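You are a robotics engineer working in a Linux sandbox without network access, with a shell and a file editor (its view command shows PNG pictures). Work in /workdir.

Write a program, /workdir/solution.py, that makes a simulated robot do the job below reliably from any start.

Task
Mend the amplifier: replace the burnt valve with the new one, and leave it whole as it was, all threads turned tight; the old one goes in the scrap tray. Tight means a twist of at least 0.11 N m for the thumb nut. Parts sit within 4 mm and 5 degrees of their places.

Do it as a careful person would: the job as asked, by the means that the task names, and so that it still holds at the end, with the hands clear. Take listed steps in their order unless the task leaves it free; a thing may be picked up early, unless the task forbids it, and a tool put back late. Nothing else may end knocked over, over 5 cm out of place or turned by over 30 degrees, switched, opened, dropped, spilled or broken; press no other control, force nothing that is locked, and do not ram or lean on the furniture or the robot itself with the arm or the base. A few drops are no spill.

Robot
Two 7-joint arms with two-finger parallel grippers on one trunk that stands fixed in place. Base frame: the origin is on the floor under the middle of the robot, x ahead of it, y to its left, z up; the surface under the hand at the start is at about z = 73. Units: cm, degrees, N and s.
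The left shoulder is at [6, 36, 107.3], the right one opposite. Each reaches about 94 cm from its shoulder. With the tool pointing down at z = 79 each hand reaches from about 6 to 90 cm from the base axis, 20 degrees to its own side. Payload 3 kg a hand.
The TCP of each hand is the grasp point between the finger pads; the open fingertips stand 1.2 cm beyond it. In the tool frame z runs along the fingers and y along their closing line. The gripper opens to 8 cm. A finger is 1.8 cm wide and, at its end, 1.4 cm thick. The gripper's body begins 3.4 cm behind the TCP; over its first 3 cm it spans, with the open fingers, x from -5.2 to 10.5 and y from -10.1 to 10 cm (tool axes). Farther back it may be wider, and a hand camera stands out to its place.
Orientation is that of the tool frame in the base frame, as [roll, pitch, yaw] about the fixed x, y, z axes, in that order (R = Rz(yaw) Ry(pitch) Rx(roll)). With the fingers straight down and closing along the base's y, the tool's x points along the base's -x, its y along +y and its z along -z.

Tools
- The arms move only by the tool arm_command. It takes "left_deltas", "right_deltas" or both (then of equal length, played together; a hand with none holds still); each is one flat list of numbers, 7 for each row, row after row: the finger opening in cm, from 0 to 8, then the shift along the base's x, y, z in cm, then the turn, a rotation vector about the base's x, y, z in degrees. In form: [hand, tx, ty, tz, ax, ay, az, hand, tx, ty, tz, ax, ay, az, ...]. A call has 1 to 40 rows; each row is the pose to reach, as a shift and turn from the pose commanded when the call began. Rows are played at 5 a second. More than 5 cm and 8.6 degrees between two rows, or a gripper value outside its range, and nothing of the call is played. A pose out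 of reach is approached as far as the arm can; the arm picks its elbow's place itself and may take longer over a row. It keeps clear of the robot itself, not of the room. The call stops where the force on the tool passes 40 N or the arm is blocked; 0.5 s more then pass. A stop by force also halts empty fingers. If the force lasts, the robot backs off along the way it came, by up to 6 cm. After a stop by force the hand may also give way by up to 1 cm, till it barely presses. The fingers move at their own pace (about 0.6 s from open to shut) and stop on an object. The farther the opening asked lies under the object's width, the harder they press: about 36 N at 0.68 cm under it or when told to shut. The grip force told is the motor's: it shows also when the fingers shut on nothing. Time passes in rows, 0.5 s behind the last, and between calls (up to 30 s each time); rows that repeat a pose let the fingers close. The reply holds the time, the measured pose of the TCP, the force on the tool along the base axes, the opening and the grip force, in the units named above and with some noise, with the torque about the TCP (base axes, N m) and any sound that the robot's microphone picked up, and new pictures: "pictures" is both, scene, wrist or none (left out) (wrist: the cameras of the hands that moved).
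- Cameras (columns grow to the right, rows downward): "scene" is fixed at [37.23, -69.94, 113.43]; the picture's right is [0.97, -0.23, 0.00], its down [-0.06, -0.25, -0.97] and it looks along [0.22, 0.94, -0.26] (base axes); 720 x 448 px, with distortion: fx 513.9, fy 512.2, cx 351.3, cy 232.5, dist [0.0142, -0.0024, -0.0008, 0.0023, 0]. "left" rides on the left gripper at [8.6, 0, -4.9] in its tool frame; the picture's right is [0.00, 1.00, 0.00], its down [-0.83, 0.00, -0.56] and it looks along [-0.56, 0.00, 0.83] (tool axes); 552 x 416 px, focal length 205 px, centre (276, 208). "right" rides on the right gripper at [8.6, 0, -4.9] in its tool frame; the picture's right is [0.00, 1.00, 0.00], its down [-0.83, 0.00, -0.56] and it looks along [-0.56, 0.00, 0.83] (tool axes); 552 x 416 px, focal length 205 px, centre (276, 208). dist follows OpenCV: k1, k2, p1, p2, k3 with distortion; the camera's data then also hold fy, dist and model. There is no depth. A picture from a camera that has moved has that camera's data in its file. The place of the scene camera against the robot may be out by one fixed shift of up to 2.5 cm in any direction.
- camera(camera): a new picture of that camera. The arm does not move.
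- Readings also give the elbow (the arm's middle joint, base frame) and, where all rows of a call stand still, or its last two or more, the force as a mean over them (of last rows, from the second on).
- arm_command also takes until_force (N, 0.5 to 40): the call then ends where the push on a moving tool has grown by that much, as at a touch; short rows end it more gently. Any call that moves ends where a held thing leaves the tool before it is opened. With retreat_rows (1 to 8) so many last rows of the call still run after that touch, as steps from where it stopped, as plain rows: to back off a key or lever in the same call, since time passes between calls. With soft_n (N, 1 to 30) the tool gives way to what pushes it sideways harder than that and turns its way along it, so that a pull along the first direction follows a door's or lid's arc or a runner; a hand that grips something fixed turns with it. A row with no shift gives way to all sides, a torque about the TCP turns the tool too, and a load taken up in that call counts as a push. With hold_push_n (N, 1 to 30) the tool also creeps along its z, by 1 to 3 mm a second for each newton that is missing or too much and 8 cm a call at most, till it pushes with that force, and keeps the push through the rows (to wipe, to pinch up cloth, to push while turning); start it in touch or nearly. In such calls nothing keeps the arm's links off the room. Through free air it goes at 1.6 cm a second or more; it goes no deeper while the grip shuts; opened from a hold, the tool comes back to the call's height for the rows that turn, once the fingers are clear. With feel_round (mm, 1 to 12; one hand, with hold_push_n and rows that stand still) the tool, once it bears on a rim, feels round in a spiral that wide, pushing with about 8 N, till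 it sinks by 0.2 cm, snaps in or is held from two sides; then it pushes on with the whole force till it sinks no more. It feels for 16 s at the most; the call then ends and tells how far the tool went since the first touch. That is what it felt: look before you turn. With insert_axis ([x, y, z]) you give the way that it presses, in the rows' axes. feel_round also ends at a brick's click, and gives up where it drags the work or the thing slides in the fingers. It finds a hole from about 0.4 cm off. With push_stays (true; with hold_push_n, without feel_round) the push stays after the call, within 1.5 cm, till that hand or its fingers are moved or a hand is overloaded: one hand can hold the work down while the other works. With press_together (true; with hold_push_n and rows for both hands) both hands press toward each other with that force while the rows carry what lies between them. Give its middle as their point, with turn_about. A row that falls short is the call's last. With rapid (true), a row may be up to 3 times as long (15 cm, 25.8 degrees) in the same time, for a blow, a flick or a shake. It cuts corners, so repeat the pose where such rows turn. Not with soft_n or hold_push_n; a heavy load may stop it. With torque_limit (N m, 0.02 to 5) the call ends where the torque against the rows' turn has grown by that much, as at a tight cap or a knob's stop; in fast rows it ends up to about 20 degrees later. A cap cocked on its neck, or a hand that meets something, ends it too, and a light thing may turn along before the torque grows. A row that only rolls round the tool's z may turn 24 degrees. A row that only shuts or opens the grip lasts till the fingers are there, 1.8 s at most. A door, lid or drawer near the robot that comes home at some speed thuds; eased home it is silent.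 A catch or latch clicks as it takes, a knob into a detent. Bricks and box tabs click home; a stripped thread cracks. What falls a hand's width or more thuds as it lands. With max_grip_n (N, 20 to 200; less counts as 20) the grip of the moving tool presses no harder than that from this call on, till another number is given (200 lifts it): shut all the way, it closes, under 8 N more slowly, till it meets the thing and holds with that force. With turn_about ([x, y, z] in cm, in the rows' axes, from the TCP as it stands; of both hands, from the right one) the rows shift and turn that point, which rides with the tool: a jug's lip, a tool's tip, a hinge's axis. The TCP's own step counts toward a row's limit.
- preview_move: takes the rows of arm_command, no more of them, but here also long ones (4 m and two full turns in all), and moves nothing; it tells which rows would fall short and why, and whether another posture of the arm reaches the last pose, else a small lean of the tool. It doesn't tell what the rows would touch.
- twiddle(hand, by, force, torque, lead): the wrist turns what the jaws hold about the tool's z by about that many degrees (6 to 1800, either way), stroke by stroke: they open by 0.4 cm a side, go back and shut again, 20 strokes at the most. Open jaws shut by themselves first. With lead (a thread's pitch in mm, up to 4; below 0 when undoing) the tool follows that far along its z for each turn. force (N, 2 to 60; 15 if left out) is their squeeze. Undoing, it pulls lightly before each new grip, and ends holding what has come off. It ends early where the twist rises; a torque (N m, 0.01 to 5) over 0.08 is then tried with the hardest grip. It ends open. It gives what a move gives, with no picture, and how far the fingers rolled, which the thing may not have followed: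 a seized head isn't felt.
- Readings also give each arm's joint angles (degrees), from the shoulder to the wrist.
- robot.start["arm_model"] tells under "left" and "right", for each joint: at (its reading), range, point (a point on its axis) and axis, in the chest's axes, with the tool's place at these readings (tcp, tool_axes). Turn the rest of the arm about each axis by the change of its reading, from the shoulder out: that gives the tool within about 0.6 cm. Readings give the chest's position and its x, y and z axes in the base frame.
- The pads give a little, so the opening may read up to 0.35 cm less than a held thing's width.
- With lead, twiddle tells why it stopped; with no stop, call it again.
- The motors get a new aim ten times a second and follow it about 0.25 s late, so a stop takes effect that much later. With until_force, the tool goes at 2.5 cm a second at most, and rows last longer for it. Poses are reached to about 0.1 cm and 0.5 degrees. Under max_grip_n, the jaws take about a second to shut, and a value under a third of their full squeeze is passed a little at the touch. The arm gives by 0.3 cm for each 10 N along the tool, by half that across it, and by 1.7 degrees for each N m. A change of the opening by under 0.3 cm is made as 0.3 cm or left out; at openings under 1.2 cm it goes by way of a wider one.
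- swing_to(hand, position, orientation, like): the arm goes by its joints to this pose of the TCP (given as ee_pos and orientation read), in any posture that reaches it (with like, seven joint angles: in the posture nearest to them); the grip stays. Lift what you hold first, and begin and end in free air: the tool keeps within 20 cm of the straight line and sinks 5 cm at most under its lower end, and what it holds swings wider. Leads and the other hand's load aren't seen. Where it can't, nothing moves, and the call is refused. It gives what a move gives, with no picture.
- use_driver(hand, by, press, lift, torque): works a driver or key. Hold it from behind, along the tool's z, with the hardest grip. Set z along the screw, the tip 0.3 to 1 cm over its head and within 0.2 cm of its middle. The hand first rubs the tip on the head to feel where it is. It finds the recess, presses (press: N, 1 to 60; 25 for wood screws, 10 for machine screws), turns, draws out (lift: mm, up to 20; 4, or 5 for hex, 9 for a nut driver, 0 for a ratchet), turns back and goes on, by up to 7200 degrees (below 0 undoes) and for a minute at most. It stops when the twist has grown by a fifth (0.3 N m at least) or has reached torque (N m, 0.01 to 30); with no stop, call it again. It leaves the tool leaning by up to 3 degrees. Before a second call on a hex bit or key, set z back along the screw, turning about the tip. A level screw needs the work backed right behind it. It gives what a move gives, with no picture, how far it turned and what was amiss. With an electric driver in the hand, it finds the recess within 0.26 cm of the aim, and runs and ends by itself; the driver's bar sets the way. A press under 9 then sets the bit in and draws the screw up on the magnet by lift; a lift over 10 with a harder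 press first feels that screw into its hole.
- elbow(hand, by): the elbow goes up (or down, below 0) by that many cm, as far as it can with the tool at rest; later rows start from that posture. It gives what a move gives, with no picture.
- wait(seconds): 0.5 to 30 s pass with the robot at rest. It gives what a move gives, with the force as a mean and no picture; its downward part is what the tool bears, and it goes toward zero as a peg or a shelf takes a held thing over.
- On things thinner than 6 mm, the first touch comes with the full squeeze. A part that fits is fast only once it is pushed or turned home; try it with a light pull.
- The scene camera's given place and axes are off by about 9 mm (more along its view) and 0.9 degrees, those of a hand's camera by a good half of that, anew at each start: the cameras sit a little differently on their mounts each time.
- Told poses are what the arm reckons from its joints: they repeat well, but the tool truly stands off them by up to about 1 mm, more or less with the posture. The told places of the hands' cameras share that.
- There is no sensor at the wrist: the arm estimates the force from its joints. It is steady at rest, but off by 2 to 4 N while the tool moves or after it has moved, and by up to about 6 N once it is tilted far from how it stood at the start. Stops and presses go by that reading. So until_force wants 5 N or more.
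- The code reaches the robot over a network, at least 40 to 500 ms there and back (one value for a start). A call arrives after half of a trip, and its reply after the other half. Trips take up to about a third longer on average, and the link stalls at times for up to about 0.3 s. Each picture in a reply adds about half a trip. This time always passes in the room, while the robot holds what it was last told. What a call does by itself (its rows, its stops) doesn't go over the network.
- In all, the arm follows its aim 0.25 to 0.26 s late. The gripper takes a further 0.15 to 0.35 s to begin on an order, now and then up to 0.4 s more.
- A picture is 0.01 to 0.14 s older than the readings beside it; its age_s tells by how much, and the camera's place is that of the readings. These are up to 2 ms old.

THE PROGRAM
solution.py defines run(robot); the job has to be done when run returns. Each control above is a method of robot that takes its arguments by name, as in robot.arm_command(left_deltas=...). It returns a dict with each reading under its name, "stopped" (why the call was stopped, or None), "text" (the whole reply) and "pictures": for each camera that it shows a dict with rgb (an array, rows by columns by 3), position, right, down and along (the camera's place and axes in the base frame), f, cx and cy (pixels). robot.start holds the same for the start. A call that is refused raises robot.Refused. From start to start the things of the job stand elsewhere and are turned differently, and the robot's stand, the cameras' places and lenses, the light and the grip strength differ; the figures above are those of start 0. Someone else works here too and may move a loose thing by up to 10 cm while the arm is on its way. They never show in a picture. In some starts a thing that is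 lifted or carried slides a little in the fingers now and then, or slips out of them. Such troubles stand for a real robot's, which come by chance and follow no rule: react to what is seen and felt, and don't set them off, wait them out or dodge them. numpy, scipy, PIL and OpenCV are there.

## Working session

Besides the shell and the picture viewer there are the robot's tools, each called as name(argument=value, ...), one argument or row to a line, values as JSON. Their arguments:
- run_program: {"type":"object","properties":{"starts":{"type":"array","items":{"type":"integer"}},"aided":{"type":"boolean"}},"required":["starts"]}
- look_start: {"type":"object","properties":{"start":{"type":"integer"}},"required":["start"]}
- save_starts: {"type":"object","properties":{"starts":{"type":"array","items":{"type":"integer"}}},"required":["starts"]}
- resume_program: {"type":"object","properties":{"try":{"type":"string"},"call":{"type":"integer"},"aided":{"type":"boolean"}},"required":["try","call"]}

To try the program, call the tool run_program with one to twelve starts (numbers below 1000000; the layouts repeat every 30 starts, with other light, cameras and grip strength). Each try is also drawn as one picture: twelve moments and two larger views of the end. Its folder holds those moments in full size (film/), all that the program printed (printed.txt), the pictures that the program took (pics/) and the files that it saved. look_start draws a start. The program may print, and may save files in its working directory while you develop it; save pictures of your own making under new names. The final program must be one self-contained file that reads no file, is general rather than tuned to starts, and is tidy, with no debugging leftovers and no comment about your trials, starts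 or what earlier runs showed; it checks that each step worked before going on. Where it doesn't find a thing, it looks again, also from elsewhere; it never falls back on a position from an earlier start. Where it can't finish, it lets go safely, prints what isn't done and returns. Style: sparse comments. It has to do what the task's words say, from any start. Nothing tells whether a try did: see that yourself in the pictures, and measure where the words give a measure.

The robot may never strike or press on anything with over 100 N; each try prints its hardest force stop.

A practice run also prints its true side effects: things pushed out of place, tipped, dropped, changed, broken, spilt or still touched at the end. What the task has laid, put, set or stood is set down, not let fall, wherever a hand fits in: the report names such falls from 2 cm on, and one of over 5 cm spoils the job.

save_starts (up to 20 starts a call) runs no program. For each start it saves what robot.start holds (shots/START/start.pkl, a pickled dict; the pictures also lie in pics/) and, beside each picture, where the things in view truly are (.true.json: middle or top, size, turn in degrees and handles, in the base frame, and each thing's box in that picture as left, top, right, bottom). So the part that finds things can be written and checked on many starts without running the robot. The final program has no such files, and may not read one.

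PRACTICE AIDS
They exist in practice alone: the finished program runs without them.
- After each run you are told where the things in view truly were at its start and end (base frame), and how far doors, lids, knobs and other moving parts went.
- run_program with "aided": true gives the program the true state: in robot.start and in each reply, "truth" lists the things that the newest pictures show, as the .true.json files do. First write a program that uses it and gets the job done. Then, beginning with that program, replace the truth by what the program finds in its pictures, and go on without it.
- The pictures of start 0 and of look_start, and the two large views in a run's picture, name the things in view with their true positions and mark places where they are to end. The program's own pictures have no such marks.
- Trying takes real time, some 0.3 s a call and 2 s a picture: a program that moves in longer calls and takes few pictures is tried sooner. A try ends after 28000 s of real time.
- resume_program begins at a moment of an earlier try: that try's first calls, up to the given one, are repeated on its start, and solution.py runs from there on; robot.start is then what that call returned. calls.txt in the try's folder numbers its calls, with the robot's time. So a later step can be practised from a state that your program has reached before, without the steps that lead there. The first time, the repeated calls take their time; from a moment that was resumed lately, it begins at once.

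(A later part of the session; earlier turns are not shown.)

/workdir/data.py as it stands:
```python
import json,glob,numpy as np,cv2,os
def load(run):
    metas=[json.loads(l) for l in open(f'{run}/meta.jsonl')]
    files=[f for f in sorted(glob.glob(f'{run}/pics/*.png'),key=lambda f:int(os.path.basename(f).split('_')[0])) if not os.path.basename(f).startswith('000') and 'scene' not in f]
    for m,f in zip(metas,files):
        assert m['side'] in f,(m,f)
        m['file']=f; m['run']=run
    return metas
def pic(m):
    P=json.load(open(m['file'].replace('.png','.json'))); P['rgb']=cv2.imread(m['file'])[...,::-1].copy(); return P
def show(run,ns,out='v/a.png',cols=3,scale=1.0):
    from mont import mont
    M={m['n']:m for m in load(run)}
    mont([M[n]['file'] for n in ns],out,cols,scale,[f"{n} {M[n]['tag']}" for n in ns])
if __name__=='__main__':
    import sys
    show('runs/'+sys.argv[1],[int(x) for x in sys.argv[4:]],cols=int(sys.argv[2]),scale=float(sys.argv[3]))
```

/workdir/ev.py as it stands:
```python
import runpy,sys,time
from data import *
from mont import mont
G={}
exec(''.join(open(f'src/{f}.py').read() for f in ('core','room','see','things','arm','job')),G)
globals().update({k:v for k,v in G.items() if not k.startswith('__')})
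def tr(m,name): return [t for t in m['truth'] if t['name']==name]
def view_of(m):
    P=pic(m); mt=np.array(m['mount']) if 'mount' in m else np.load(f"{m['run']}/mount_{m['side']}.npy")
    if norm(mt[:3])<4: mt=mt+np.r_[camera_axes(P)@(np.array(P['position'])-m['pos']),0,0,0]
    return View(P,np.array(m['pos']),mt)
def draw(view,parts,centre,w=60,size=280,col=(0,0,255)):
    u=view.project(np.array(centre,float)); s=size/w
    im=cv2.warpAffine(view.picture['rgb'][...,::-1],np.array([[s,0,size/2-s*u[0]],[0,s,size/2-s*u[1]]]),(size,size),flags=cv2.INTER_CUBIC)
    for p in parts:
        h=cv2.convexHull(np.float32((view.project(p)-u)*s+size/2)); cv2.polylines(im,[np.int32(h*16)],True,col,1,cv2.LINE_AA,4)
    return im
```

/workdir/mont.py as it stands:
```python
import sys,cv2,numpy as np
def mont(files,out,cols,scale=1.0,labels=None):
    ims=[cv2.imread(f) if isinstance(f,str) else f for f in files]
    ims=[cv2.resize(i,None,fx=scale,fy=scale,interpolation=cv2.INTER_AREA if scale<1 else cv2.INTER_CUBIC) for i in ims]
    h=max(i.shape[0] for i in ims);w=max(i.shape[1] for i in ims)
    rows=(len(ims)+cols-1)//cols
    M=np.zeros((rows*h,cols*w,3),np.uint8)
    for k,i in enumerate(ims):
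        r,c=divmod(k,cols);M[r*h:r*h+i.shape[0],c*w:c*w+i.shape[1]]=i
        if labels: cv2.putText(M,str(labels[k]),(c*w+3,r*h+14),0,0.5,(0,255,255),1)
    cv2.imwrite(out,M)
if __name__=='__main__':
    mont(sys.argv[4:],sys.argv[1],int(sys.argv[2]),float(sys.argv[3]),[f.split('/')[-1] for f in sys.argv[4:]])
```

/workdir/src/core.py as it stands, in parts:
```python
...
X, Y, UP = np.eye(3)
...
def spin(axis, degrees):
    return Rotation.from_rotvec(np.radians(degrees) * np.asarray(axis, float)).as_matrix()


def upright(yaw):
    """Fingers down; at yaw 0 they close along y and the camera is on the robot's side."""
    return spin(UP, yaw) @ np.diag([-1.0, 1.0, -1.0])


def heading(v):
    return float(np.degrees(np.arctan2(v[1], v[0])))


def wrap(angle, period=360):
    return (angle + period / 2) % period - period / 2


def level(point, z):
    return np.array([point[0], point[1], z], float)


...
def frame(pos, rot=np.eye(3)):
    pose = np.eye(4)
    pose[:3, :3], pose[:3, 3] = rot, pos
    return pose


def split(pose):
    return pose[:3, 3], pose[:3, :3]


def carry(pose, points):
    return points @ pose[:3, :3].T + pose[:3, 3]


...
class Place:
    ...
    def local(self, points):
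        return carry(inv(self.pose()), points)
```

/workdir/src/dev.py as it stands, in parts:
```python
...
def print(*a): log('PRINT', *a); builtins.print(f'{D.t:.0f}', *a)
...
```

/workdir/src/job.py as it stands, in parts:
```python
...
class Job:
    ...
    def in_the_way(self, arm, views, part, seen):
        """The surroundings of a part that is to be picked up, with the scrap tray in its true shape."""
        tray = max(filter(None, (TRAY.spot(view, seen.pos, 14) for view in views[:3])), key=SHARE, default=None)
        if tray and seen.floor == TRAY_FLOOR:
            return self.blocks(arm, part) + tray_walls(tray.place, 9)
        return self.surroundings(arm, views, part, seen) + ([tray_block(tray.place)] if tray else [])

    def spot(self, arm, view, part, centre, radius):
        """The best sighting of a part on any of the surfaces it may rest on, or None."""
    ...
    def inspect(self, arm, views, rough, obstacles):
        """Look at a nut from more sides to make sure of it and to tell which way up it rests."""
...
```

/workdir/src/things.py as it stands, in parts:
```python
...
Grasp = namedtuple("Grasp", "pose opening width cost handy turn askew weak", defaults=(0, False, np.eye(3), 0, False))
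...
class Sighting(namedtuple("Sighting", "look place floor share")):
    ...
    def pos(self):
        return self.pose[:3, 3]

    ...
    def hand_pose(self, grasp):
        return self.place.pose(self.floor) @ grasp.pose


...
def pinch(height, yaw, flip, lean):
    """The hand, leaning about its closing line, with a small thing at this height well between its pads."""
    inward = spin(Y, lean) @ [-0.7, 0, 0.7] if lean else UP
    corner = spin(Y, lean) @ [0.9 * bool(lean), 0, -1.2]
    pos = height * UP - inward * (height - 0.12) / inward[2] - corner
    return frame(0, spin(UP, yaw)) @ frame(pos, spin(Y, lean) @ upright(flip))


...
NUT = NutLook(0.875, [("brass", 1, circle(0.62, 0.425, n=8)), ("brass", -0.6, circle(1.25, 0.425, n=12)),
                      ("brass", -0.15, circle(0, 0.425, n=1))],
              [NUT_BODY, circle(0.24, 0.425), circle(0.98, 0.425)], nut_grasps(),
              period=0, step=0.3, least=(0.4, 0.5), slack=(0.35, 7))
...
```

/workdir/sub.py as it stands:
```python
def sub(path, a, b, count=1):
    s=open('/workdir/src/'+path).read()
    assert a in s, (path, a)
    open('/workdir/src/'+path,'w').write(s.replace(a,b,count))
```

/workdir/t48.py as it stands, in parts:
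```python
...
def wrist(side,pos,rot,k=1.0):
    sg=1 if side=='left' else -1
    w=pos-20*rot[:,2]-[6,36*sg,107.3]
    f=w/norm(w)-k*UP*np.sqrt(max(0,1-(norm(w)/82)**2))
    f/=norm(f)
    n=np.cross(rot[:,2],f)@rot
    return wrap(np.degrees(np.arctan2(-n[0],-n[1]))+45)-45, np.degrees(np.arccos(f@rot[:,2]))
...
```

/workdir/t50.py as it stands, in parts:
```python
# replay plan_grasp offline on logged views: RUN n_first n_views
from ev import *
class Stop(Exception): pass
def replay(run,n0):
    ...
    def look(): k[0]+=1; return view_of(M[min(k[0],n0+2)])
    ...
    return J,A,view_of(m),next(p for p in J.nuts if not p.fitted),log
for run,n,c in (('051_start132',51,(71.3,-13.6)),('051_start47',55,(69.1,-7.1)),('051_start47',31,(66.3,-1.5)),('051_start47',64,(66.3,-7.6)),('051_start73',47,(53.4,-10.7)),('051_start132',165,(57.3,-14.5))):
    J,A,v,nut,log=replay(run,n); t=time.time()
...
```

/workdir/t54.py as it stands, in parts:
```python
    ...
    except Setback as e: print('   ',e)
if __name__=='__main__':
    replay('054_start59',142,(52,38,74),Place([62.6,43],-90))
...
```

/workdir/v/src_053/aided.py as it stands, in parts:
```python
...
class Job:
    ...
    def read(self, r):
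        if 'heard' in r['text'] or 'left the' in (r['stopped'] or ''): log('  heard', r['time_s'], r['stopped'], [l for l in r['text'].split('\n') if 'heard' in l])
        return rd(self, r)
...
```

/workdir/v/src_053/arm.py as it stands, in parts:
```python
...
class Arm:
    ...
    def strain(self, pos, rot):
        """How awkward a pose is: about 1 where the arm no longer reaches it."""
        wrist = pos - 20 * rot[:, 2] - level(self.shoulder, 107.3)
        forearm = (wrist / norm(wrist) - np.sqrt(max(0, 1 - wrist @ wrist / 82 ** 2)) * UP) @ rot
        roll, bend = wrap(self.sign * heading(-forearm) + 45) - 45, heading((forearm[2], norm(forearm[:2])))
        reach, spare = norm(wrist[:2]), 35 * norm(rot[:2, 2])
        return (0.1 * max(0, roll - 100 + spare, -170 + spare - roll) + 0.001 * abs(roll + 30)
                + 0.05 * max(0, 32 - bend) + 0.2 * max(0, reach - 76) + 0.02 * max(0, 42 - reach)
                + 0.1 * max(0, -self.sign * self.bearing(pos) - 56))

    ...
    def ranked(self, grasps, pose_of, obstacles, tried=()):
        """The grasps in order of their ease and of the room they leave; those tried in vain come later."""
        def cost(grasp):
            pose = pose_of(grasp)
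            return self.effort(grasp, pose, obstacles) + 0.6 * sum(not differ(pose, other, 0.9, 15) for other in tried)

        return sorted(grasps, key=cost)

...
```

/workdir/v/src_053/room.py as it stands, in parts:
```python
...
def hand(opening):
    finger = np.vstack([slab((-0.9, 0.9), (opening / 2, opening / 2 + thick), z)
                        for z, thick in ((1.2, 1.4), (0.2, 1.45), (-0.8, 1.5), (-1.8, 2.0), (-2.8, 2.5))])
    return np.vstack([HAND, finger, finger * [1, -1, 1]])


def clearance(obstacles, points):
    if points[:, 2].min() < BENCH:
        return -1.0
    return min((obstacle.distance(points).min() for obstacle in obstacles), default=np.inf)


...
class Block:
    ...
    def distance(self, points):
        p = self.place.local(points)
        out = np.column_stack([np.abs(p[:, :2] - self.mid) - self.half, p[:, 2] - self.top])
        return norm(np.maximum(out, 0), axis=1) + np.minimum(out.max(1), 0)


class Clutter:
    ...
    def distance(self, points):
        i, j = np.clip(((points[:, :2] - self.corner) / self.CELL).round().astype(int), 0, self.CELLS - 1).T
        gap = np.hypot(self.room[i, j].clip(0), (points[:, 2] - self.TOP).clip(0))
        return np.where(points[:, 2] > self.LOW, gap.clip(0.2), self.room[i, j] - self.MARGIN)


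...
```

```bash
cd /workdir && cat src/things.py
```

```text
# The things of the job

STUDS, STUD_END = corners(2.8, 8.8, 0), circle(0.24, 88.75, 89.87)
SOCKETS = (-4.6, 1.2)
CHASSIS_MARKS = [("blue", 0.5, grid((-4, -1, 2, 5), (-11.6, 11.6), [CHASSIS])),
                 ("bench", -0.6, grid((-5, 0, 5), (-11, 0, 11), [CHASSIS]))]
CAGED_AMP = CHASSIS_MARKS + [("dark", 0.7, grid((-3, -2, 2, 3), (-6, -3, 0, 3, 6), [PLATE]))]
WHOLE_AMP = CAGED_AMP + [("brass", 1, around(STUDS, circle(0.5, 90.2, n=5)))]
OPEN_AMP = CHASSIS_MARKS + [("blue", 0.5, grid((-4.8, -3.8), np.linspace(-11, 11, 8), [CHASSIS])),
                            ("blue", -0.5, grid((-4, -1, 2, 5), (-13.6, 13.6), [CHASSIS])),
                            ("blue", -0.3, grid([-6.8], np.linspace(-11, 11, 8), [CHASSIS]))]
VALVE_CAP = np.vstack([circle(radius, 0) for radius in (0.3, 0.6, 0.9)])
VALVE_FOOT = grid([-1.2], (-0.7, 0, 0.7), (80.6, 81.3, 82))
LYING = spin(Y, 90)

SHARE = attrgetter("share")
Grasp = namedtuple("Grasp", "pose opening width cost handy turn askew weak", defaults=(0, False, np.eye(3), 0, False))


def stud_marks(nuts, caged):
    """The marks of the four studs, each with its nut or bare."""
    inner, outer = [], []
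    for nut in nuts:
        stud = level(nut.seat, 0)
        if nut.fitted:
            inner.append(stud + circle(0.8, 89.5, 90.2, n=12))
            outer.append(stud + circle(1.25, 89.5, 90.2, n=12))
        else:
            inner.append(stud + circle(0.18, 88.9, 89.35, 89.8, n=8))
            outer.append(stud + np.vstack([circle(0.42, 89.4, 89.9, n=8), circle(0.15, 90.15, n=8)]))
        if not caged:
            inner.append(stud + circle(0.3, 83, 85, 87, 88.4, n=8))
            outer.append(stud + circle(0.65, 83, 85, 87, 88.4, n=8))
    return [("olive", 1, np.vstack(inner)), ("olive", -0.5, np.vstack(outer))]


def tray_block(place):
    return Block(place, (-6.25, 6.25), (-4.25, 4.25), 76.2)


def cage_block(place):
    return Block(place, (-10, 10), (-4, 4), 85.7)


def tray_walls(place, thick):
    return ([Block(place, (-6 - thick, 6 + thick), (side * 3.95, side * (3.95 + thick)), 76.2) for side in (1, -1)]
            + [Block(place, (side * 5.95, side * (5.95 + thick)), (-4, 4), 76.2) for side in (1, -1)])


def nut_pixel(view, top):
    """Where the view shows the middle of a nut's top that is expected near this point, or None."""
    if not view.inside(view.project(top), 15):
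        return None
    place, alike = search(view, NUT.marks, top - 0.425 * UP, 2.4, 0.2, [0])
    found, share = fit(view, lambda n: [level(n, top[2]) + circle(n[2], 0)], [*place.xy, 1], np.array([0.5, 0.5, 0.1]))
    return view.project(level(found, top[2])) if alike > 0.5 and share > 0.75 else None


class Look(namedtuple("Look", "height marks pieces grasps colours tilt period step sharp least slack",
                      defaults=(None, (), np.eye(3), 180, 0.8, True, (0.6, 0.4), None))):
    """How a thing looks in one way of resting, with its origin `height` above the support."""

    def pose(self, place, floor):
        return place.pose(floor + self.height) @ frame(0, self.tilt)

    def outlines(self, pose):
        return [carry(pose, piece) for piece in self.pieces]

    def refine(self, view, place, floor):
        numbers, share = fit(view, lambda n: self.outlines(self.pose(Place(n, n[2]), floor)), [*place.xy, place.yaw],
                             np.array([0.5, 0.5, 4.0]), self.colours, self.sharp)
        return Sighting(self, Place(numbers, numbers[2] if self.period else 0), floor, share)

    def spot(self, view, centre, radius, floor=BENCH, allowed=None):
        """A sighting within a radius of a centre, or None."""
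        centre, yaws, refused = level(centre, floor + self.height), np.arange(0, self.period or 1, 10.0), []

        def open_to(centres):
            ok = allowed(centres) if allowed else np.ones(len(centres), bool)
            for xy in refused:
                ok &= norm(centres[:, :2] - xy, axis=1) > 2
            return ok

        for _ in range(3):
            place, alike = search(view, self.marks, centre, radius, self.step, yaws, open_to)
            if alike < self.least[0]:
                break
            seen = self.refine(view, place, floor) if self.pieces else Sighting(self, place, floor, alike)
            if seen.share > self.least[1] and apart(seen.place.xy, place.xy) < 2:
                return seen
            refused.append(place.xy)
        return None

    def again(self, view, seen):
        here = seen.place.pose(seen.pos[2])
        marks = [(name, weight, points[view.inside(view.project(carry(here, points)))])
                 for name, weight, points in self.marks]
        place, alike = search(view, [mark for mark in marks if len(mark[2])] or self.marks, seen.pos, 0.8, self.step,
                              seen.place.yaw + np.array([-5, 0, 5] if self.period else [0]))
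        if alike < self.least[0]:
            return None
        fits = (self.refine(view, start, seen.floor) for start in (place, seen.place))
        good = (new for new in fits if new.share > 0.75 * self.least[1] and not differ(new.pose, seen.pose, 1.0, 15))
        return max(good, key=SHARE, default=None)

    def held(self, view, pose):
        """The pose of the thing near the one expected between the fingers, or None."""
        def shifted(n):
            return start @ frame(n[:3], Rotation.from_rotvec(n[3:], degrees=True).as_matrix())

        best, most = None, 0.45
        for dx, dz, tilt in sorted(product((0, -0.3, 0.3, -0.6, 0.6), (0, -0.3, -0.6, 0.3), (0, -12, 12)), key=norm):
            start = frame(dz * UP) @ pose @ frame(dx * X, spin(Y, tilt))
            numbers, share = fit(view, lambda n: self.outlines(shifted(n)), np.zeros(6),
                                 np.array([0.5, 0.1, 0.5, 1, 5, 1]), self.colours)
            if share > most:
                best, most = shifted(numbers), share
            if most > 0.72:
                break
        return best


class CageLook(Look):
    def held(self, view, pose):
        """The held cage's pose, from where the foot of its handle stands out from the dark plate."""
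        way = np.sign((view.origin - pose[:3, 3]) @ pose[:3, 0])
        xs = np.arange(6.5, 1.0, -0.02)
        line = view.sample(view.rgb.mean(2), view.project(carry(pose, grid(way * xs, (-0.15, 0, 0.15), [0]))))
        line = line.reshape(len(xs), -1).mean(1)
        rise = line[6:] - line[:-6]
        first = np.argmax(rise > 0.4 * rise.max())
        foot = xs[3 + first + rise[first:first + 8].argmax()]
        return pose @ frame(way * (foot - 3.95) * X) if rise.max() > 20 else None


class NutLook(Look):
    def again(self, view, seen):
        """A nut that glare, shade or a neighbour hides is taken to be there, unless bare bench shows in its place."""
        bare = view.shows("bench", carry(seen.pose, 0.6 * NUT_BODY)).mean() > 0.5
        return None if bare else self.pieces and super().again(view, seen) or seen


class Sighting(namedtuple("Sighting", "look place floor share")):
    @property
    def pose(self):
        return self.look.pose(self.place, self.floor)

    @property
    def pos(self):
        return self.pose[:3, 3]

    def again(self, view):
        """The same thing as another view shows it, or None if it has gone from here."""
        return self.look.again(view, self)

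    def hand_pose(self, grasp):
        return self.place.pose(self.floor) @ grasp.pose


def shows_nut(view, centre):
    """Whether there is a brass thing here that is not just the corner of something larger."""
    inner, ring = (np.log(view.sample(view.rgb, view.project(centre + points)) + 10)
                   for points in (circle(0.55, 0, n=10), circle(2.0, 0)))
    same_colour = (np.abs(ring[:, None] - inner).max(2) < 0.12).sum(1) > 2
    return same_colour.mean() < 0.06 and search(view, ANY_NUT.marks, centre, 0.3, 0.3, [0])[1] > 0.75


def triangulate(views, rough):
    """A nut's sighting in the first view, moved along its line of sight if the other views show it there."""
    origin, floors = views[0].origin, np.append(np.arange(BENCH, PLATE + 1, 0.1), rough.floor)
    centres = origin + np.outer((floors + rough.look.height - origin[2]) / (rough.pos - origin)[2], rough.pos - origin)
    scores = np.mean([likeness(view, rough.look.marks, centres, 0) for view in views[1:]], 0)
    if scores[-1] > scores.max() - 0.25:
        return rough
    best = scores > scores.max() - 0.1
    floor = np.median(floors[best])
    floor = next((known for known in (BENCH, CHASSIS, PLATE) if abs(floor - known) < 0.7), floor)
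    return Sighting(rough.look, Place(centres[np.abs(floors - floor).argmin()]), floor, scores.max())


def resting_nut(views, rough):
    """The way of resting and the place that explain a nut's views best."""
    patches = [Patch(view, rough.pos) for view in views]

    def sighting(look, n):
        pose = look.pose(Place(n, n[2]), rough.floor)
        faces = [carry(pose, face) for face in NUT_FACES]
        return Sighting(look, Place(n, n[2]), rough.floor, np.mean([patch.agreement(faces) for patch in patches]))

    def climb(look, yaw):
        ways = np.diag([1, 1, 70.0])[:3 if look.period else 2]
        best = sighting(look, [*rough.place.xy, yaw])
        for step in np.repeat((0.2, 0.1, 0.05), 3):
            here = np.array([*best.place.xy, best.place.yaw])
            best = max(best, *(sighting(look, here + step * way) for way in (*ways, *-ways)), key=SHARE)
        return best

    return max((climb(look, yaw) for look in RESTING_NUTS for yaw in range(0, look.period or 1, 45)), key=SHARE)


def pinch(height, yaw, flip, lean):
    """The hand, leaning about its closing line, with a small thing at this height well between its pads."""
    inward = spin(Y, lean) @ [-0.7, 0, 0.7] if lean else UP
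    corner = spin(Y, lean) @ [0.9 * bool(lean), 0, -1.2]
    pos = height * UP - inward * (height - 0.12) / inward[2] - corner
    return frame(0, spin(UP, yaw)) @ frame(pos, spin(Y, lean) @ upright(flip))


def rescue_grasps(height):
    """Pinches from any side that get a nut out of a corner or from far away."""
    return [Grasp(pinch(height, yaw, flip, lean), 3.0, 1.3, 0.7 + 0.004 * lean, askew=0.7)
            for yaw, flip, lean in product(range(0, 360, 30), (0, 180), (0, 25, 48)) if lean or not flip]


def nut_grasps():
    from_above = [Grasp(frame(1.42 * UP, upright(yaw)), 3.0, 1.88, handy=True) for yaw in range(0, 360, 15)]
    return from_above + rescue_grasps(0.875)


def tipping_grasps(height, turn, yaws=(0,)):
    """Leaning pinches from which the wrist turns a nut's top upward."""
    return [Grasp(pinch(height, yaw, flip, share * turn), 3.0, 1.88, turn=spin(spin(UP, yaw) @ Y, -turn))
            for yaw, (flip, share) in product(yaws, ((0, 0.66), (180, 0.34)))] + rescue_grasps(height)


def bar_grasps(z, opening, width, offsets):
    return [Grasp(frame([dx, 0, z], upright(flip)), opening, width, 0.3 * bool(dx or flip), not (dx or flip))
            for dx, flip in product(offsets, (0, 180))]


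def valve_grasps():
    """The grasp by the base, then skewed, leaning and fingertip grasps for tight corners."""
    grasps, skews, depths = [], sorted(range(-40, 41, 10), key=abs), ((0, 0), (-12, 0.7), (12, 0.7), (0, 1.58))
    for along, flip, skew, (roll, back) in product((-2.1, -1, 0, 1, 2, 3), (0, 180), skews, depths):
        handy = not grasps
        rot = spin(UP, skew) @ spin(X, roll) @ upright(flip)
        askew = (3.3 + 1.8 * abs(np.sin(np.radians(skew)))) / np.cos(np.radians(skew)) - 3.3
        cost = 0.3 * (not handy) + 0.004 * abs(skew) + 0.02 * abs(along) + 0.3 * back ** 2
        pose = frame([along, 0, 1.55] - back * rot[:, 2], rot)
        grasps.append(Grasp(pose, 4.3 + askew, 2.6 if back > 1 else 3.05, cost, handy, askew=askew, weak=back > 1))
    return grasps


NUT_BODY = np.vstack([circle(0.98, -0.425, 0.425), circle(0.58, -0.875)])
NUT_FACES = [circle(0.98, -0.425, 0.425), circle(0.55, -0.875, -0.425), circle(0.98, 0.425), circle(0.98, -0.425),
             circle(0.55, -0.875), circle(0.25, 0.425), circle(0.25, -0.875)]
NUT = NutLook(0.875, [("brass", 1, circle(0.62, 0.425, n=8)), ("brass", -0.6, circle(1.25, 0.425, n=12)),
                      ("brass", -0.15, circle(0, 0.425, n=1))],
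              [NUT_BODY, circle(0.24, 0.425), circle(0.98, 0.425)], nut_grasps(),
              period=0, step=0.3, least=(0.4, 0.5), slack=(0.35, 7))
ANY_NUT = NutLook(0.8, [("olive", 1, circle(0.55, 0, n=10)), ("olive", -0.7, circle(1.6, 0, n=12))], [],
                  period=0, step=0.3, least=(0.55, 0))
RESTING_NUTS = [NUT,
                ANY_NUT._replace(height=0.425, tilt=spin(Y, 180), grasps=tipping_grasps(0.425, 73, range(0, 360, 30))),
                ANY_NUT._replace(height=1.0, tilt=spin(Y, 53), period=360, grasps=tipping_grasps(1.0, 53)),
                ANY_NUT._replace(height=0.98, tilt=spin(Y, 90), period=360, grasps=tipping_grasps(0.98, 70))]

CAGE = CageLook(9.7, [("dark", 1, grid(np.linspace(-9.5, 9.5, 8), (-3.5, -1.8, 1.8, 3.5), [0])),
                      ("dark", -0.5, border(10.6, 4.6, 0)), ("light", 0.2, grid((-3, -1.5, 0, 1.5, 3), [0], [2.9]))],
                [corners(10, 4, 0)], bar_grasps(12.2, 4.0, 0.92, [0]), ("dark",), least=(0.55, 0.35), slack=(0.25, 1.5))
DAMPER = Look(1.5, [("red", 1, grid(np.linspace(-4.6, 4.6, 6), (-1.6, 0, 1.6), [0])),
                    ("red", -0.7, border(5.6, 2.6, 0))],
              [corners(5, 2, 0, -1.5)], bar_grasps(1.4, 5.5, 3.94, (0, -2, 2, -4, 4)), ("red",),
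              least=(0.7, 0.5), slack=(0.2, 2))
BY_ITS_END = Grasp(frame([4, 0, 0.75], spin(Y, 90) @ upright(0)), 5.5, 3.94, turn=spin(Y, -90))
TRAY = Look(3.2, [("orange", 1, np.vstack([border(5.8, 3.8, 0), border(5.2, 3.2, 0)])),
                  ("orange", -0.5, border(6.9, 4.9, 0))],
            [np.vstack([corners(6.25, 3.6, 0, -3.1), corners(5.6, 4.25, 0, -3.1)])],
            colours=("orange",), least=(0.4, 0.45))

BESIDE_VALVE = np.vstack([grid((-2.5, -1, 0.5, 2, 3.5), (-2.3, 2.3), [0]), grid((-5.6, 5.6), (-1, 0, 1), [0])])
VALVE = Look(1.55, [("brown", 1, grid((-2.8, -2.1, -1.4), (-1, 0, 1), [0])),
                    ("grey", 1, grid((0.3, 1.2, 2.1, 3), (-0.7, 0, 0.7), [0])), ("bench", 0.7, BESIDE_VALVE)],
             [circle(1.53, -3.2, -1.0), np.vstack([circle(1.17, -1.0, 3.4), circle(0.6, 4.2)])], valve_grasps(),
             ("brown", "other"), LYING, 360, sharp=False, least=(0.7, 0.36))
BURNT = Look(1.55, [("black", 1, grid((-2.8, -1.6, -0.4, 0.8, 2), (-1, 0, 1), [0])),
                    ("light", 0.7, grid((3.5, 3.9), (-0.6, 0, 0.6), [0])), ("bench", 1, BESIDE_VALVE)],
             [np.vstack([circle(1.53, -3.2, -1.0), circle(1.42, 2.8)]),
              np.vstack([circle(1.42, 3.2), circle(1.0, 4.3)])],
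             VALVE.grasps, ("black", "light"), LYING, 360, sharp=False, least=(0.76, 0.56))
STANDING_VALVE = Look(4.4, [], [], [Grasp(frame(6.65 * UP, upright(0)), 4.4, 2.9)])

CAGE_BODY = np.vstack([border(10, 4, -9.7), corners(10, 4, 0, -9.7), grid((-6, -2, 2, 6), [0], [-9.7])])
DAMPER_BODY = np.vstack([border(5, 2, -1.5), corners(5, 2, 0, -1.5)])
VALVE_BODY = np.vstack([circle(1.55, -3.2, -1.0, n=12), circle(1.45, 1.2, 3.5, n=12), circle(0.9, -4.4, 4.4, n=6)])


BAR = 2.5 * UP
HANDLE = np.vstack([BAR + grid(np.linspace(-2.4, 2.4, 5), [0], [0]), grid((-3.3, 3.3), [0], (0.7, 1.6))])


class Box:
    """A box of one colour, with its origin on top, that can be told in any attitude."""

    def __init__(self, half, colour, margins, inside, beyond, *marks):
        self.middle, self.corners = -half[2] * UP, corners(*half[:2], 0, -2 * half[2])
        self.edges, *self.faces = box_edges(np.array(half), self.middle)
        margin = np.resize(margins, (len(self.edges), 1))
        self.marks = [(colour, inside, self.edges - margin * sum(self.faces)), *marks]
        self.outside = colour, beyond, self.edges + (margin + 0.1) * sum(self.faces)

    def likeness(self, view, positions, rots):
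        """How well the view shows the box's marks and its outline, for each of many poses."""
        def shows(name, weight, points):
            return weight * view.shows(name, positions[:, None] + points @ rots.transpose(0, 2, 1))

        eye = np.einsum("nji,nj->ni", rots, view.origin - positions)
        rim = np.not_equal(*(eye @ normals.T > (self.edges * normals).sum(1) for normals in self.faces))
        beyond = (shows(*self.outside) * rim).sum(1) / np.maximum(rim.sum(1), 1)
        return sum(shows(*mark).mean(1) for mark in self.marks) + beyond

    def resting_height(self, turns):
        return BENCH - (self.corners @ turns.as_matrix()[:, 2].T).min(0)

    def locate(self, views, centre, radius, farthest, n=40000):
        """The box's pose and likeness: the best of many guesses, each improved by trial."""
        rng = np.random.default_rng()
        askew, brood = rng.random(n) < 0.5, 1
        rolls, pitches = rng.choice((0, 90), n) + askew * rng.normal(0, 25, n), askew * rng.normal(0, 35, n)
        turns = Rotation.from_euler("xyz", np.column_stack([rolls, pitches, rng.uniform(0, 360, n)]), degrees=True)
        positions = centre + rng.uniform(-radius, radius, (n, 3)) - turns.apply(self.middle)
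        positions[:, 2] = self.resting_height(turns) + askew * rng.uniform(-5, 17, n).clip(0)
        for size in 2.5 * 0.8 ** np.arange(18):
            rots, sunk = turns.as_matrix(), self.resting_height(turns) - 0.3 - positions[:, 2]
            scores = np.mean([self.likeness(view, positions, rots) for view in views], 0)
            scores -= sunk.clip(0) + (positions[:, 0] - farthest).clip(0)
            best = scores.reshape(-1, brood).argmax(1) + np.arange(0, len(scores), brood)
            best = best[np.argsort(-scores[best])[:int(100 * size) + 5]]
            pose, brood = frame(positions[best[0]], rots[best[0]]), 6000 // len(best)
            parents = np.repeat(best, brood)
            steps = np.tile(np.linspace(0, size, brood), len(best))[:, None] * rng.normal(size=(len(parents), 6))
            positions = positions[parents] + steps[:, :3]
            turns = Rotation.from_rotvec(1.2 / self.corners.max() * steps[:, 3:]) * turns[parents]
        return pose, scores.max()


class TumbledCage(Look):
    BOX = Box((10, 4, 4.85), "dark", 0.3, 0.6, -0.5, ("dark", 0.1, grid((-7, -2, 2, 7), (-2, 2), [0])),
              ("thin", 0.3, HANDLE))
    LEVEL = 0.5, 4

    @classmethod
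    def at(cls, pose):
        """The cage in this pose above its place, with pinches all round the bar of its handle."""
        tilt, grasps = pose[:3, :3], []
        for (lean, opening), side, flip in product(((0, 4), (25, 4), (45, 2.6), (60, 2), (70, 1.9)), (1, -1), (0, 180)):
            hold = pose @ frame(BAR, spin(X, side * lean)) @ frame(0.004 * lean * UP, upright(flip))
            grasps.append(Grasp(hold, opening, 0.92, 0.01 * lean + 1 + hold[2, 2], turn=tilt.T))
        return cls(pose[2, 3], [], [], grasps, tilt=tilt, slack=(1, 5))

    def again(self, view, seen):
        return seen if view.shows("thin", carry(seen.pose, HANDLE)).mean() > 0.3 else None

    def held(self, view, pose):
        """The held cage's pose after it has swung about its bar."""
        poses = np.array([pose @ frame(BAR, spin(X, swing)) @ frame(-BAR) for swing in range(-90, 91, 3)])
        return poses[self.BOX.likeness(view, poses[:, :3, 3], poses[:, :3, :3]).argmax()]


class TumbledDamper(Look):
    BOX = Box((5, 2, 0.75), "red", (0.06, 0.35), 1, -0.8)
    LEVEL = 0.45, 12

    @classmethod
    def at(cls, pose):
        """The damper in this pose above its place: taken across it is laid flat, taken by its faces it is tipped."""
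        tilt, grasps = pose[:3, :3], []
        leans = [(0, 0), (0, 180), (20, 0), (20, 180), (-20, 0), (-20, 180), (42, 0), (-42, 180)]
        for dx, roll, (lean, flip) in product((0, -2, 2, -4, 4), (0, 180, 90, -90), leans):
            across = roll % 180 == 0
            hold = (pose @ frame(cls.BOX.middle + dx * X, spin(X, roll))
                    @ frame((0.9 if across else 1.3) * UP, spin(Y, lean) @ upright(flip)))
            turn = spin(UP, flip) @ spin(X, -roll if across else -0.69 * roll) @ tilt.T
            if hold[2, 2] < -0.55 and (across or not lean):
                grasps.append(Grasp(hold, *((5.8, 3.94) if across else (3.5, 1.45)), 1.2 + hold[2, 2] + 0.03 * abs(dx),
                                    turn=turn, askew=0.5))
        return cls(pose[2, 3], [], [], grasps, tilt=tilt)

    def again(self, view, seen):
        return seen if view.shows("red", carry(seen.pose, self.BOX.marks[0][2])).mean() > 0.3 else None


class Part:
    """A movable thing: the arm that fits it, its seat on the amplifier (x, y, yaw, floor), and where it is."""

    def __init__(self, name, look, body, arm, seat=None, parking=None, yaws=(0, 45, -45, 90, -90, 135, -135, 180),
                 sure=0, lookout=97, tumbled=None):
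        self.name, self.look, self.tumbled, self.body, self.arm = name, look, tumbled, body, arm
        self.seat, self.parking, self.yaws, self.sure, self.lookout = seat, parking, yaws, sure, lookout
        self.fitted, self.yaw = seat is not None, seat[2] if seat else 0.0
        self.near, self.berth, self.tried, self.laid, self.astray = None, None, [], [], False

    def spot(self, view, centre, radius, floor=BENCH, allowed=None):
        seen = self.look.spot(view, centre, radius, floor, allowed)
        if seen and self.look.period == 180:
            seen.place.yaw = self.yaw + wrap(seen.place.yaw - self.yaw, 180)
        return seen

    def spot_anyhow(self, views, centre, radius):
        """A sighting in whatever attitude."""
        pose, alike = self.tumbled.BOX.locate(views, centre, radius, self.arm.amp.at(20)[0])
        pose = pose @ frame(0, spin(UP, 180 * (abs(wrap(heading(pose[:, 0]) - self.yaw)) > 90)))
        place = Place.of(pose)
        level_ones = (Sighting(self.look, place, floor, alike) for floor in (BENCH, self.seat[3]))
        return next((seen for seen in level_ones if not differ(seen.pose, pose, *self.tumbled.LEVEL)),
                    Sighting(self.tumbled.at(inv(place.pose(BENCH)) @ pose), place, BENCH, alike))

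    def home(self):
        (x, y, yaw, floor), amp = self.seat, self.arm.amp
        return Sighting(self.look, Place(amp.at(x, y), amp.yaw + yaw), floor, 1)

    def at_home(self, seen):
        return bool(seen) and not differ(seen.pose, self.home().pose, 0.35, 3.5)


class Load:
    """A part in the fingers: its pose in the tool's frame, and the attitude to lay it down in."""

    def __init__(self, part, look, grasp=None):
        self.part, self.look, self.grasp = part, look, grasp or look.grasps[0]
        self.pose = inv(self.grasp.pose) @ look.pose(Place([0, 0]), 0)
        self.attitude = self.grasp.turn @ look.tilt

    def hand_for(self, pose):
        return split(pose @ inv(self.pose))

    def laid_at(self, place):
        """The part's pose when it is laid on the bench at this place."""
        return place.pose(BENCH - (self.part.body @ self.attitude[2]).min()) @ frame(0, self.attitude)
```

```bash
cd /workdir && cat > t55.py <<'E'
# replay plan_grasp offline: ranking details
from ev import *
exec(open('t50.py').read().split("for run,n,c in")[0].split('from ev import *')[1])
def show(run,n,c):
    J,A,v,nut,log=replay(run,n); J.cage.berth=None
    seen=J.spot(A,v,nut,level(c,74),2.5); print(run,n,seen.pos.round(2),seen.floor,'local',A.amp.local(seen.pos).round(1))
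    views=[v]
    seen=J.inspect(A,views,seen,J.in_the_way(A,views,nut,seen))
    obs=J.in_the_way(A,views,nut,seen)
    print(seen.pos.round(2),A.amp.local(seen.pos).round(2))
    for g in A.ranked(seen.look.grasps,seen.hand_pose,obs)[:10]:
        P=seen.hand_pose(g); pts=carry(P,hand(g.opening))
        ds=[o.distance(pts).min() for o in obs]
        print('  z',P[:3,2].round(2),'x',P[:3,0].round(2),'cost %.2f strain %.2f room %.2f'%(g.cost,A.strain(*split(P)),clearance(obs,pts)),type(obs[np.argmin(ds)]).__name__,np.argmin(ds), hand(g.opening)[obs[np.argmin(ds)].distance(pts).argmin()].round(1))
    return views,seen
if __name__=='__main__':
    for run,n,c in (('056_start140',65,(67,29.7)),('056_start47',191,(63.1,-.9))):
        M={m['n']:m for m in load('runs/'+run)}
        print([(k,M[k]['tag']) for k in range(n-1,n+5)])
        show(run,n+(run=='056_start140'),c)
E
python3 t55.py
```

```text
[(64, 'inspect<plan_grasp<pick'), (65, 'check_amp<screw_on<attempt'), (66, 'close_in<find<fetch'), (67, 'inspect<plan_grasp<pick'), (68, 'inspect<plan_grasp<pick'), (69, 'check_amp<screw_on<attempt')]Traceback (most recent call last):
  File "/workdir/t55.py", line 20, in <module>
    show(run,n+(run=='056_start140'),c)
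    ~~~~^^^^^^^^^^^^^^^^^^^^^^^^^^^^^^^
  File "/workdir/t55.py", line 6, in show
    seen=J.spot(A,v,nut,level(c,74),2.5); print(run,n,seen.pos.round(2),seen.floor,'local',A.amp.local(seen.pos).round(1))
  File "<string>", line 1233, in spot
  File "<string>", line 1232, in <genexpr>
  File "<string>", line 785, in spot
  File "<string>", line 476, in spot
  File "<string>", line 296, in search
  File "<string>", line 470, in open_to
  File "<string>", line 1227, in allowed
  File "<string>", line 263, in in_line
TypeError: unsupported operand type(s) for -: 'NoneType' and 'float'
```

```bash
cd /workdir && sed -i 's/J.cage.berth=None/J.cage.berth=None; [setattr(p,"near",np.array([40,0,74.])) for p in J.nuts]/' t55.py && python3 t55.py
```

```text
[(64, 'inspect<plan_grasp<pick'), (65, 'check_amp<screw_on<attempt'), (66, 'close_in<find<fetch'), (67, 'inspect<plan_grasp<pick'), (68, 'inspect<plan_grasp<pick'), (69, 'check_amp<screw_on<attempt')]
056_start140 66 [66.7  29.65 73.8 ] 73.0 local [ 8.1 20.6 73.8]
[67.   29.7  73.88] [ 8.42 20.68 73.88]
  z [ 0.  0. -1.] x [-0.87 -0.5   0.  ] cost 0.00 strain 0.07 room -0.65 Block 0 [ 3.1 -8.8 -3.4]
  z [ 0.  0. -1.] x [-0.71 -0.71  0.  ] cost 0.00 strain 0.08 room -0.90 TallClutter 11 [ -3.1 -10.2  -3.4]
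  z [ 0.  0. -1.] x [0.71 0.71 0.  ] cost 0.00 strain 0.10 room -1.20 TallClutter 11 [11.   1.6 -4.2]
  z [ 0.  0. -1.] x [-0.71  0.71  0.  ] cost 0.00 strain 0.01 room -1.33 TallClutter 11 [-3.1 10.2 -3.4]
  z [ 0.  0. -1.] x [-0.87 -0.5   0.  ] cost 0.70 strain 0.07 room -0.65 Block 0 [ 3.1 -8.8 -3.4]
  z [ 0.  0. -1.] x [0.87 0.5  0.  ] cost 0.00 strain 0.11 room -1.35 TallClutter 11 [10.3  1.  -4.2]
  z [ 0.  0. -1.] x [-0.87  0.5   0.  ] cost 0.00 strain 0.01 room -1.48 Block 0 [ -3.1 -10.2  -3.4]
  z [ 0.  0. -1.] x [-0.5   0.87  0.  ] cost 0.00 strain 0.02 room -1.47 TallClutter 11 [-3.1 10.2 -3.4]
  z [ 0.  0. -1.] x [-0.97  0.26  0.  ] cost 0.00 strain 0.02 room -1.48 Block 0 [ -3.1 -10.2  -3.4]
  z [ 0.  0. -1.] x [-1.  0.  0.] cost 0.00 strain 0.04 room -1.48 Block 0 [ -0.3 -10.2  -3.4]
[(190, 'inspect<plan_grasp<pick'), (191, 'check_amp<screw_on<attempt'), (192, 'close_in<find<fetch'), (193, 'inspect<plan_grasp<pick'), (194, 'inspect<plan_grasp<pick'), (195, 'check_amp<screw_on<attempt')]
056_start47 191 [63.71 -0.79 73.8 ] 73.0 local [  0.1 -14.8  73.8]
[63.16 -0.94 73.88] [ -0.42 -15.    73.88]
  z [ 0.  0. -1.] x [-0. -1.  0.] cost 0.00 strain 0.03 room -0.72 Block 0 [ -3.1 -10.2  -3.4]
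  z [ 0.  0. -1.] x [-0. -1.  0.] cost 0.70 strain 0.03 room -0.72 Block 0 [ -3.1 -10.2  -3.4]
  z [ 0.    0.42 -0.91] x [-0.   -0.91 -0.42] cost 0.80 strain 0.06 room -0.60 Clutter 10 [ 8.4  1.  -4.2]
  z [ 0.  0. -1.] x [-0.26 -0.97  0.  ] cost 0.00 strain 0.01 room -1.48 Block 0 [-3.1  4.1 -3.4]
  z [ 0.  0. -1.] x [ 0.26 -0.97  0.  ] cost 0.00 strain 0.04 room -1.48 Block 0 [ -3.1 -10.2  -3.4]
  z [ 0.21  0.37 -0.91] x [-0.45 -0.78 -0.42] cost 0.80 strain 0.19 room -0.96 Clutter 10 [ 8.4 -1.  -4.2]
  z [ 0.    0.74 -0.67] x [-0.   -0.67 -0.74] cost 0.89 strain 0.09 room -1.00 Clutter 10 [ 3.1 -9.5 -3.4]
  z [-0.37  0.64 -0.67] x [ 0.33 -0.58 -0.74] cost 0.89 strain 0.10 room -1.00 Clutter 10 [ 3.1  6.1 -3.4]
  z [-0.64  0.37 -0.67] x [ 0.58 -0.33 -0.74] cost 0.89 strain 0.11 room -1.00 Block 0 [ 1.7 -8.8 -3.4]
  z [ 0.  0. -1.] x [-0.5  -0.87  0.  ] cost 0.00 strain 0.00 room -2.15 Block 8 [ -5.5   4.8 -12. ]
```

```bash
cd /workdir && cat > t56.py <<'E'
import glob,json,re,numpy as np
rows=[]
for run in sorted(glob.glob('runs/05[016]_*')):
    M=[json.loads(l) for l in open(run+'/meta.jsonl')]
    L=open(run+'/log.txt').read().split('\n')
    for l in L:
        m=re.match(r'\s*(\d+) c(\d+)\s+DROPPED thumb nut (\[.*?\]) local (\[.*?\])',l)
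        if not m: continue
        c=int(m[2]); p=np.array(eval(m[3])); loc=np.array(eval(m[4]))
        known=[np.array(t['centre']) for x in M if x['call']<c for t in x['truth'] if t['name']=='thumb nut' and 'centre' in t]
        new=None
        for x in M:
            if x['call']<=c: continue
            for t in x['truth']:
                if t['name']=='thumb nut' and 'centre' in t and all(np.linalg.norm(np.array(t['centre'])-k)>0.5 for k in known) and t['centre'][2]<89.45: new=np.array(t['centre']); break
            if new is not None: break
        if new is not None: rows.append((run[5:],loc,new-p+loc,np.hypot(*(new-p)[:2])))
for r in sorted(rows,key=lambda r:(r[1][2]>85,r[1][1])): 
    if r[1][2]>85: print(r[0],r[1].round(0),r[2].round(0),round(r[3]))
lo=[r[3] for r in rows if r[1][2]<=85]; print('low',np.sort(lo).round())
E
python3 t56.py | awk '{printf "%s | ", $0; if (NR%2==0) print ""}' | sed 's/  */ /g; s/\.\]/]/g; s/\. / /g'
```

```text
051_start101 [ 3 -23 91] [ 3 -22 74] 0 | 050_start101 [ 1 -22 92] [ 1 -24 74] 1 | 
050_start47 [ 1 -22 93] [ 3 -43 74] 20 | 050_start90 [ 1 -22 92] [ 1 -22 74] 1 | 
051_start132 [ 3 -22 93] [ 13 -23 74] 10 | 051_start58 [ 3 -22 93] [ 3 -22 74] 0 | 
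051_start73 [ 2 -22 90] [ 3 -22 74] 0 | 051_start73 [ 3 -22 93] [ -8 -25 74] 11 | 
051_start90 [ 3 -22 92] [ 3 -22 74] 1 | 051_start90 [ 3 -22 93] [ 1 -32 74] 9 | 
051_start95 [ 2 -22 93] [ 2 -22 74] 0 | 056_start132 [ 3 -22 92] [ 2 -20 74] 3 | 
056_start132 [ 3 -22 90] [ 2 -22 74] 1 | 056_start139 [ 3 -22 92] [ 1 -18 74] 5 | 
056_start141 [ 3 -22 92] [ 2 -21 74] 1 | 056_start141 [ 2 -22 88] [ 3 -23 74] 0 | 
056_start142 [ 3 -22 92] [ 3 -20 74] 3 | 056_start58 [ 3 -22 86] [-21 -14 74] 25 | 
056_start73 [ 3 -22 86] [ 2 -22 74] 0 | 051_start132 [ 2 -22 93] [ 12 -23 74] 10 | 
056_start139 [ 2 -20 92] [ -3 -14 74] 8 | 056_start47 [ 3 -20 92] [ 3 -16 74] 4 | 
051_start101 [ 3 -20 92] [ 3 -17 74] 3 | 056_start141 [ 2 -20 92] [ 0 -18 74] 3 | 
056_start142 [ 2 -20 92] [ 0 -17 74] 4 | 056_start73 [ 2 -20 92] [ 0 -17 74] 3 | 
051_start83 [ 3 -20 92] [ 3 -16 74] 4 | 056_start132 [ 3 -18 92] [ 3 -33 74] 15 | 
056_start140 [ 3 -18 92] [ 3 -15 74] 3 | 056_start47 [ 1 -18 92] [ -1 -15 74] 3 | 
051_start95 [ 3 -16 93] [ 3 -19 74] 3 | 051_start47 [ 3 -16 93] [ 1 -16 74] 2 | 
056_start140 [ -0 -16 92] [ -1 -12 79] 4 | 056_start58 [ 3 -16 92] [ 5 -23 74] 7 | 
050_start101 [ 2 -13 93] [ 2 -16 74] 3 | 051_start47 [ 3 -13 93] [ 3 -16 74] 2 | 
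050_start101 [ 2 -11 93] [ 2 -15 74] 4 | 050_start90 [ 2 -11 93] [ 2 -14 74] 3 | 
050_start47 [ 3 -9 93] [ 3 -43 74] 34 | 051_start58 [ 3 -9 93] [-11 -27 74] 23 | 
050_start47 [-3 9 93] [-15 23 74] 19 | 051_start47 [-3 9 93] [ 7 48 74] 40 | 
051_start90 [-3 9 93] [-1 12 79] 3 | 050_start101 [-1 16 93] [ 0 19 74] 4 | 
056_start73 [ 3 16 92] [ 3 12 79] 3 | 056_start47 [-0 16 92] [-14 22 74] 16 | 
056_start142 [ 3 18 92] [-10 25 74] 14 | 050_start83 [-0 18 92] [-1 16 74] 2 | 
050_start90 [ 0 20 92] [-1 16 74] 4 | 056_start139 [ 3 20 92] [ 3 17 74] 4 | 
056_start139 [ 2 20 92] [ 0 16 74] 4 | 056_start132 [ 2 20 92] [ 0 16 74] 5 | 
050_start90 [ 1 22 88] [ 1 22 74] 0 | 051_start73 [ 2 22 92] [ 3 23 74] 1 | 
056_start142 [ 3 22 86] [ 8 22 74] 5 | 050_start101 [ 1 22 93] [ 1 22 74] 0 | 
050_start47 [ 1 22 93] [ 1 22 74] 0 | 051_start101 [ 3 22 92] [ 1 19 74] 4 | 
051_start101 [ 3 22 93] [ 3 22 74] 0 | 051_start83 [ 2 22 92] [ 3 23 74] 1 | 
056_start132 [ 3 22 92] [ 3 23 74] 1 | 056_start140 [ 3 22 86] [ 2 23 74] 0 | 
056_start141 [ 3 22 86] [ 3 23 74] 0 | 056_start141 [ 3 22 86] [ 8 23 74] 5 | 
056_start58 [ 2 22 92] [ 2 20 74] 2 | 056_start58 [ 3 22 92] [ 3 23 74] 1 | 
056_start73 [ 2 22 92] [ 3 22 74] 0 | 056_start73 [ 3 22 93] [16 23 74] 13 | 
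051_start95 [ 3 23 86] [ 3 23 74] 0 | 056_start132 [ 3 23 90] [-1 23 74] 4 | 
056_start140 [ 3 23 92] [10 19 74] 8 | 056_start141 [ 3 23 92] [ 1 21 74] 2 | 
056_start47 [ 3 23 92] [ 3 19 74] 4 | low [ 0 0 0 0 0 0 0 0 0 2 2 2 2 3 4 4 4 4 | 
 5 5 5 5 5 5 6 11 12 13 13 14 46] | 
```

```bash
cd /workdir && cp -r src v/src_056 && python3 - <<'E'
from sub import sub
sub('things.py','''def pinch(height, yaw, flip, lean):
    """The hand, leaning about its closing line, with a small thing at this height well between its pads."""
    inward = spin(Y, lean) @ [-0.7, 0, 0.7] if lean else UP
    corner = spin(Y, lean) @ [0.9 * bool(lean), 0, -1.2]
    pos = height * UP - inward * (height - 0.12) / inward[2] - corner
    return frame(0, spin(UP, yaw)) @ frame(pos, spin(Y, lean) @ upright(flip))


def rescue_grasps(height):
    """Pinches from any side that get a nut out of a corner or from far away."""
    return [Grasp(pinch(height, yaw, flip, lean), 3.0, 1.3, 0.7 + 0.004 * lean, askew=0.7)
            for yaw, flip, lean in product(range(0, 360, 30), (0, 180), (0, 25, 48)) if lean or not flip]
''','''def pinch(height, yaw, flip, lean, roll=0):
    """The hand, leaning about its closing line, with a small thing at this height well between its pads."""
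    inward = spin(Y, lean) @ [-0.7, 0, 0.7] if lean else UP
    corner = spin(Y, lean) @ [0.9 * bool(lean), 0, -1.2]
    pos = 0.05 * abs(roll) * UP - inward * (height - 0.12) / inward[2] - corner
    return frame(height * UP, spin(UP, yaw) @ spin(X, roll)) @ frame(pos, spin(Y, lean) @ upright(flip))


def rescue_grasps(height):
    """Pinches from any side that get a nut out of a corner or from far away."""
    ways = product(range(0, 360, 15), (0, 180), (0, 12, 25, 48), (0, -10, 10))
    return [Grasp(pinch(height, yaw, flip, lean, roll), 3.0, 1.3, 0.7 + 0.004 * lean + 0.03 * abs(roll), askew=0.7)
            for yaw, flip, lean, roll in ways if (lean or not flip) and not (roll and lean > 12)]
''')
sub('arm.py','''        forearm = (wrist / norm(wrist) - np.sqrt(max(0, 1 - wrist @ wrist / 82 ** 2)) * UP) @ rot
        roll, bend = wrap(self.sign * heading(-forearm) + 45) - 45, heading((forearm[2], norm(forearm[:2])))
        reach, spare = norm(wrist[:2]), 35 * norm(rot[:2, 2])
''','''        forearm = wrist / norm(wrist) - np.sqrt(max(0, 1 - wrist @ wrist / 82 ** 2)) * UP
        reach, spare = norm(wrist[:2]), 35 * norm(rot[:2, 2])
        roll, plane = wrap(self.sign * heading(-forearm @ rot) + 45) - 45, np.array([level(wrist, 0) / reach, UP])
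        bend = heading(plane @ forearm) - heading(plane @ rot[:, 2])
''')
E
python3 - <<'E'
from ev import *
A=Arm.__new__(Arm); A.sign=1; A.shoulder=np.array([6,36])
for g in (pinch(.875,0,0,0,10),pinch(.875,0,0,12,0),pinch(.875,0,0,12,10),pinch(.875,0,0,25,0),pinch(.425,0,0,12,10)):
    print(carry(g,hand(3.0))[:,2].min().round(2),(inv(g)@[0,0,.875,1]).round(2))
print(len(NUT.grasps))
E
sed -i 's/\[:10\]/[:4]/' t55.py; time python3 t55.py | grep -v "^\[("
```

```text
0.12 [0.   0.   0.94 1.  ]
0.12 [-0.26  0.    0.56  1.  ]
0.12 [-0.37  0.    1.05  1.  ]
0.12 [-0.33  0.    0.63  1.  ]
0.11 [-0.65  0.08  1.    1.  ]
336
056_start140 66 [66.7  29.65 73.8 ] 73.0 local [ 8.1 20.6 73.8]
[67.   29.7  73.88] [ 8.42 20.68 73.88]
  z [ 0.   -0.17 -0.98] x [-1.  0.  0.] cost 1.00 strain 0.02 room 0.41 Block 0 [-1.7 -8.8 -3.4]
  z [ 0.04 -0.17 -0.98] x [-0.97 -0.26  0.  ] cost 1.00 strain 0.04 room 0.36 Block 0 [ 3.1 -8.2 -3.4]
  z [ 0.09 -0.15 -0.98] x [-0.87 -0.5   0.  ] cost 1.00 strain 0.05 room 0.35 Block 0 [ 3.1 -8.2 -3.4]
  z [ 0.53 -0.53 -0.67] x [ 0.47 -0.47  0.74] cost 0.89 strain 1.46 room 0.60 TallClutter 11 [  3.1 -10.2  -3.4]
056_start47 191 [63.71 -0.79 73.8 ] 73.0 local [  0.1 -14.8  73.8]
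[63.16 -0.94 73.88] [ -0.42 -15.    73.88]
  z [ 0.  0. -1.] x [-0. -1.  0.] cost 0.00 strain 0.03 room -0.72 Block 0 [ -3.1 -10.2  -3.4]
  z [ 0.    0.21 -0.98] x [-0.   -0.98 -0.21] cost 0.75 strain 0.04 room -0.31 Clutter 10 [ 0.9 -3.   0.2]
  z [ 0.11  0.24 -0.96] x [ 0.29 -0.94 -0.2 ] cost 1.05 strain 0.06 room -0.10 Block 0 [-3.1 -1.4 -3.4]
  z [ 0.17  0.21 -0.96] x [ 0.04 -0.98 -0.2 ] cost 1.05 strain 0.04 room -0.27 Clutter 10 [ 0.9 -2.9  1.2]
real	0m5.235s
user	0m5.909s
sys	0m0.112s
```

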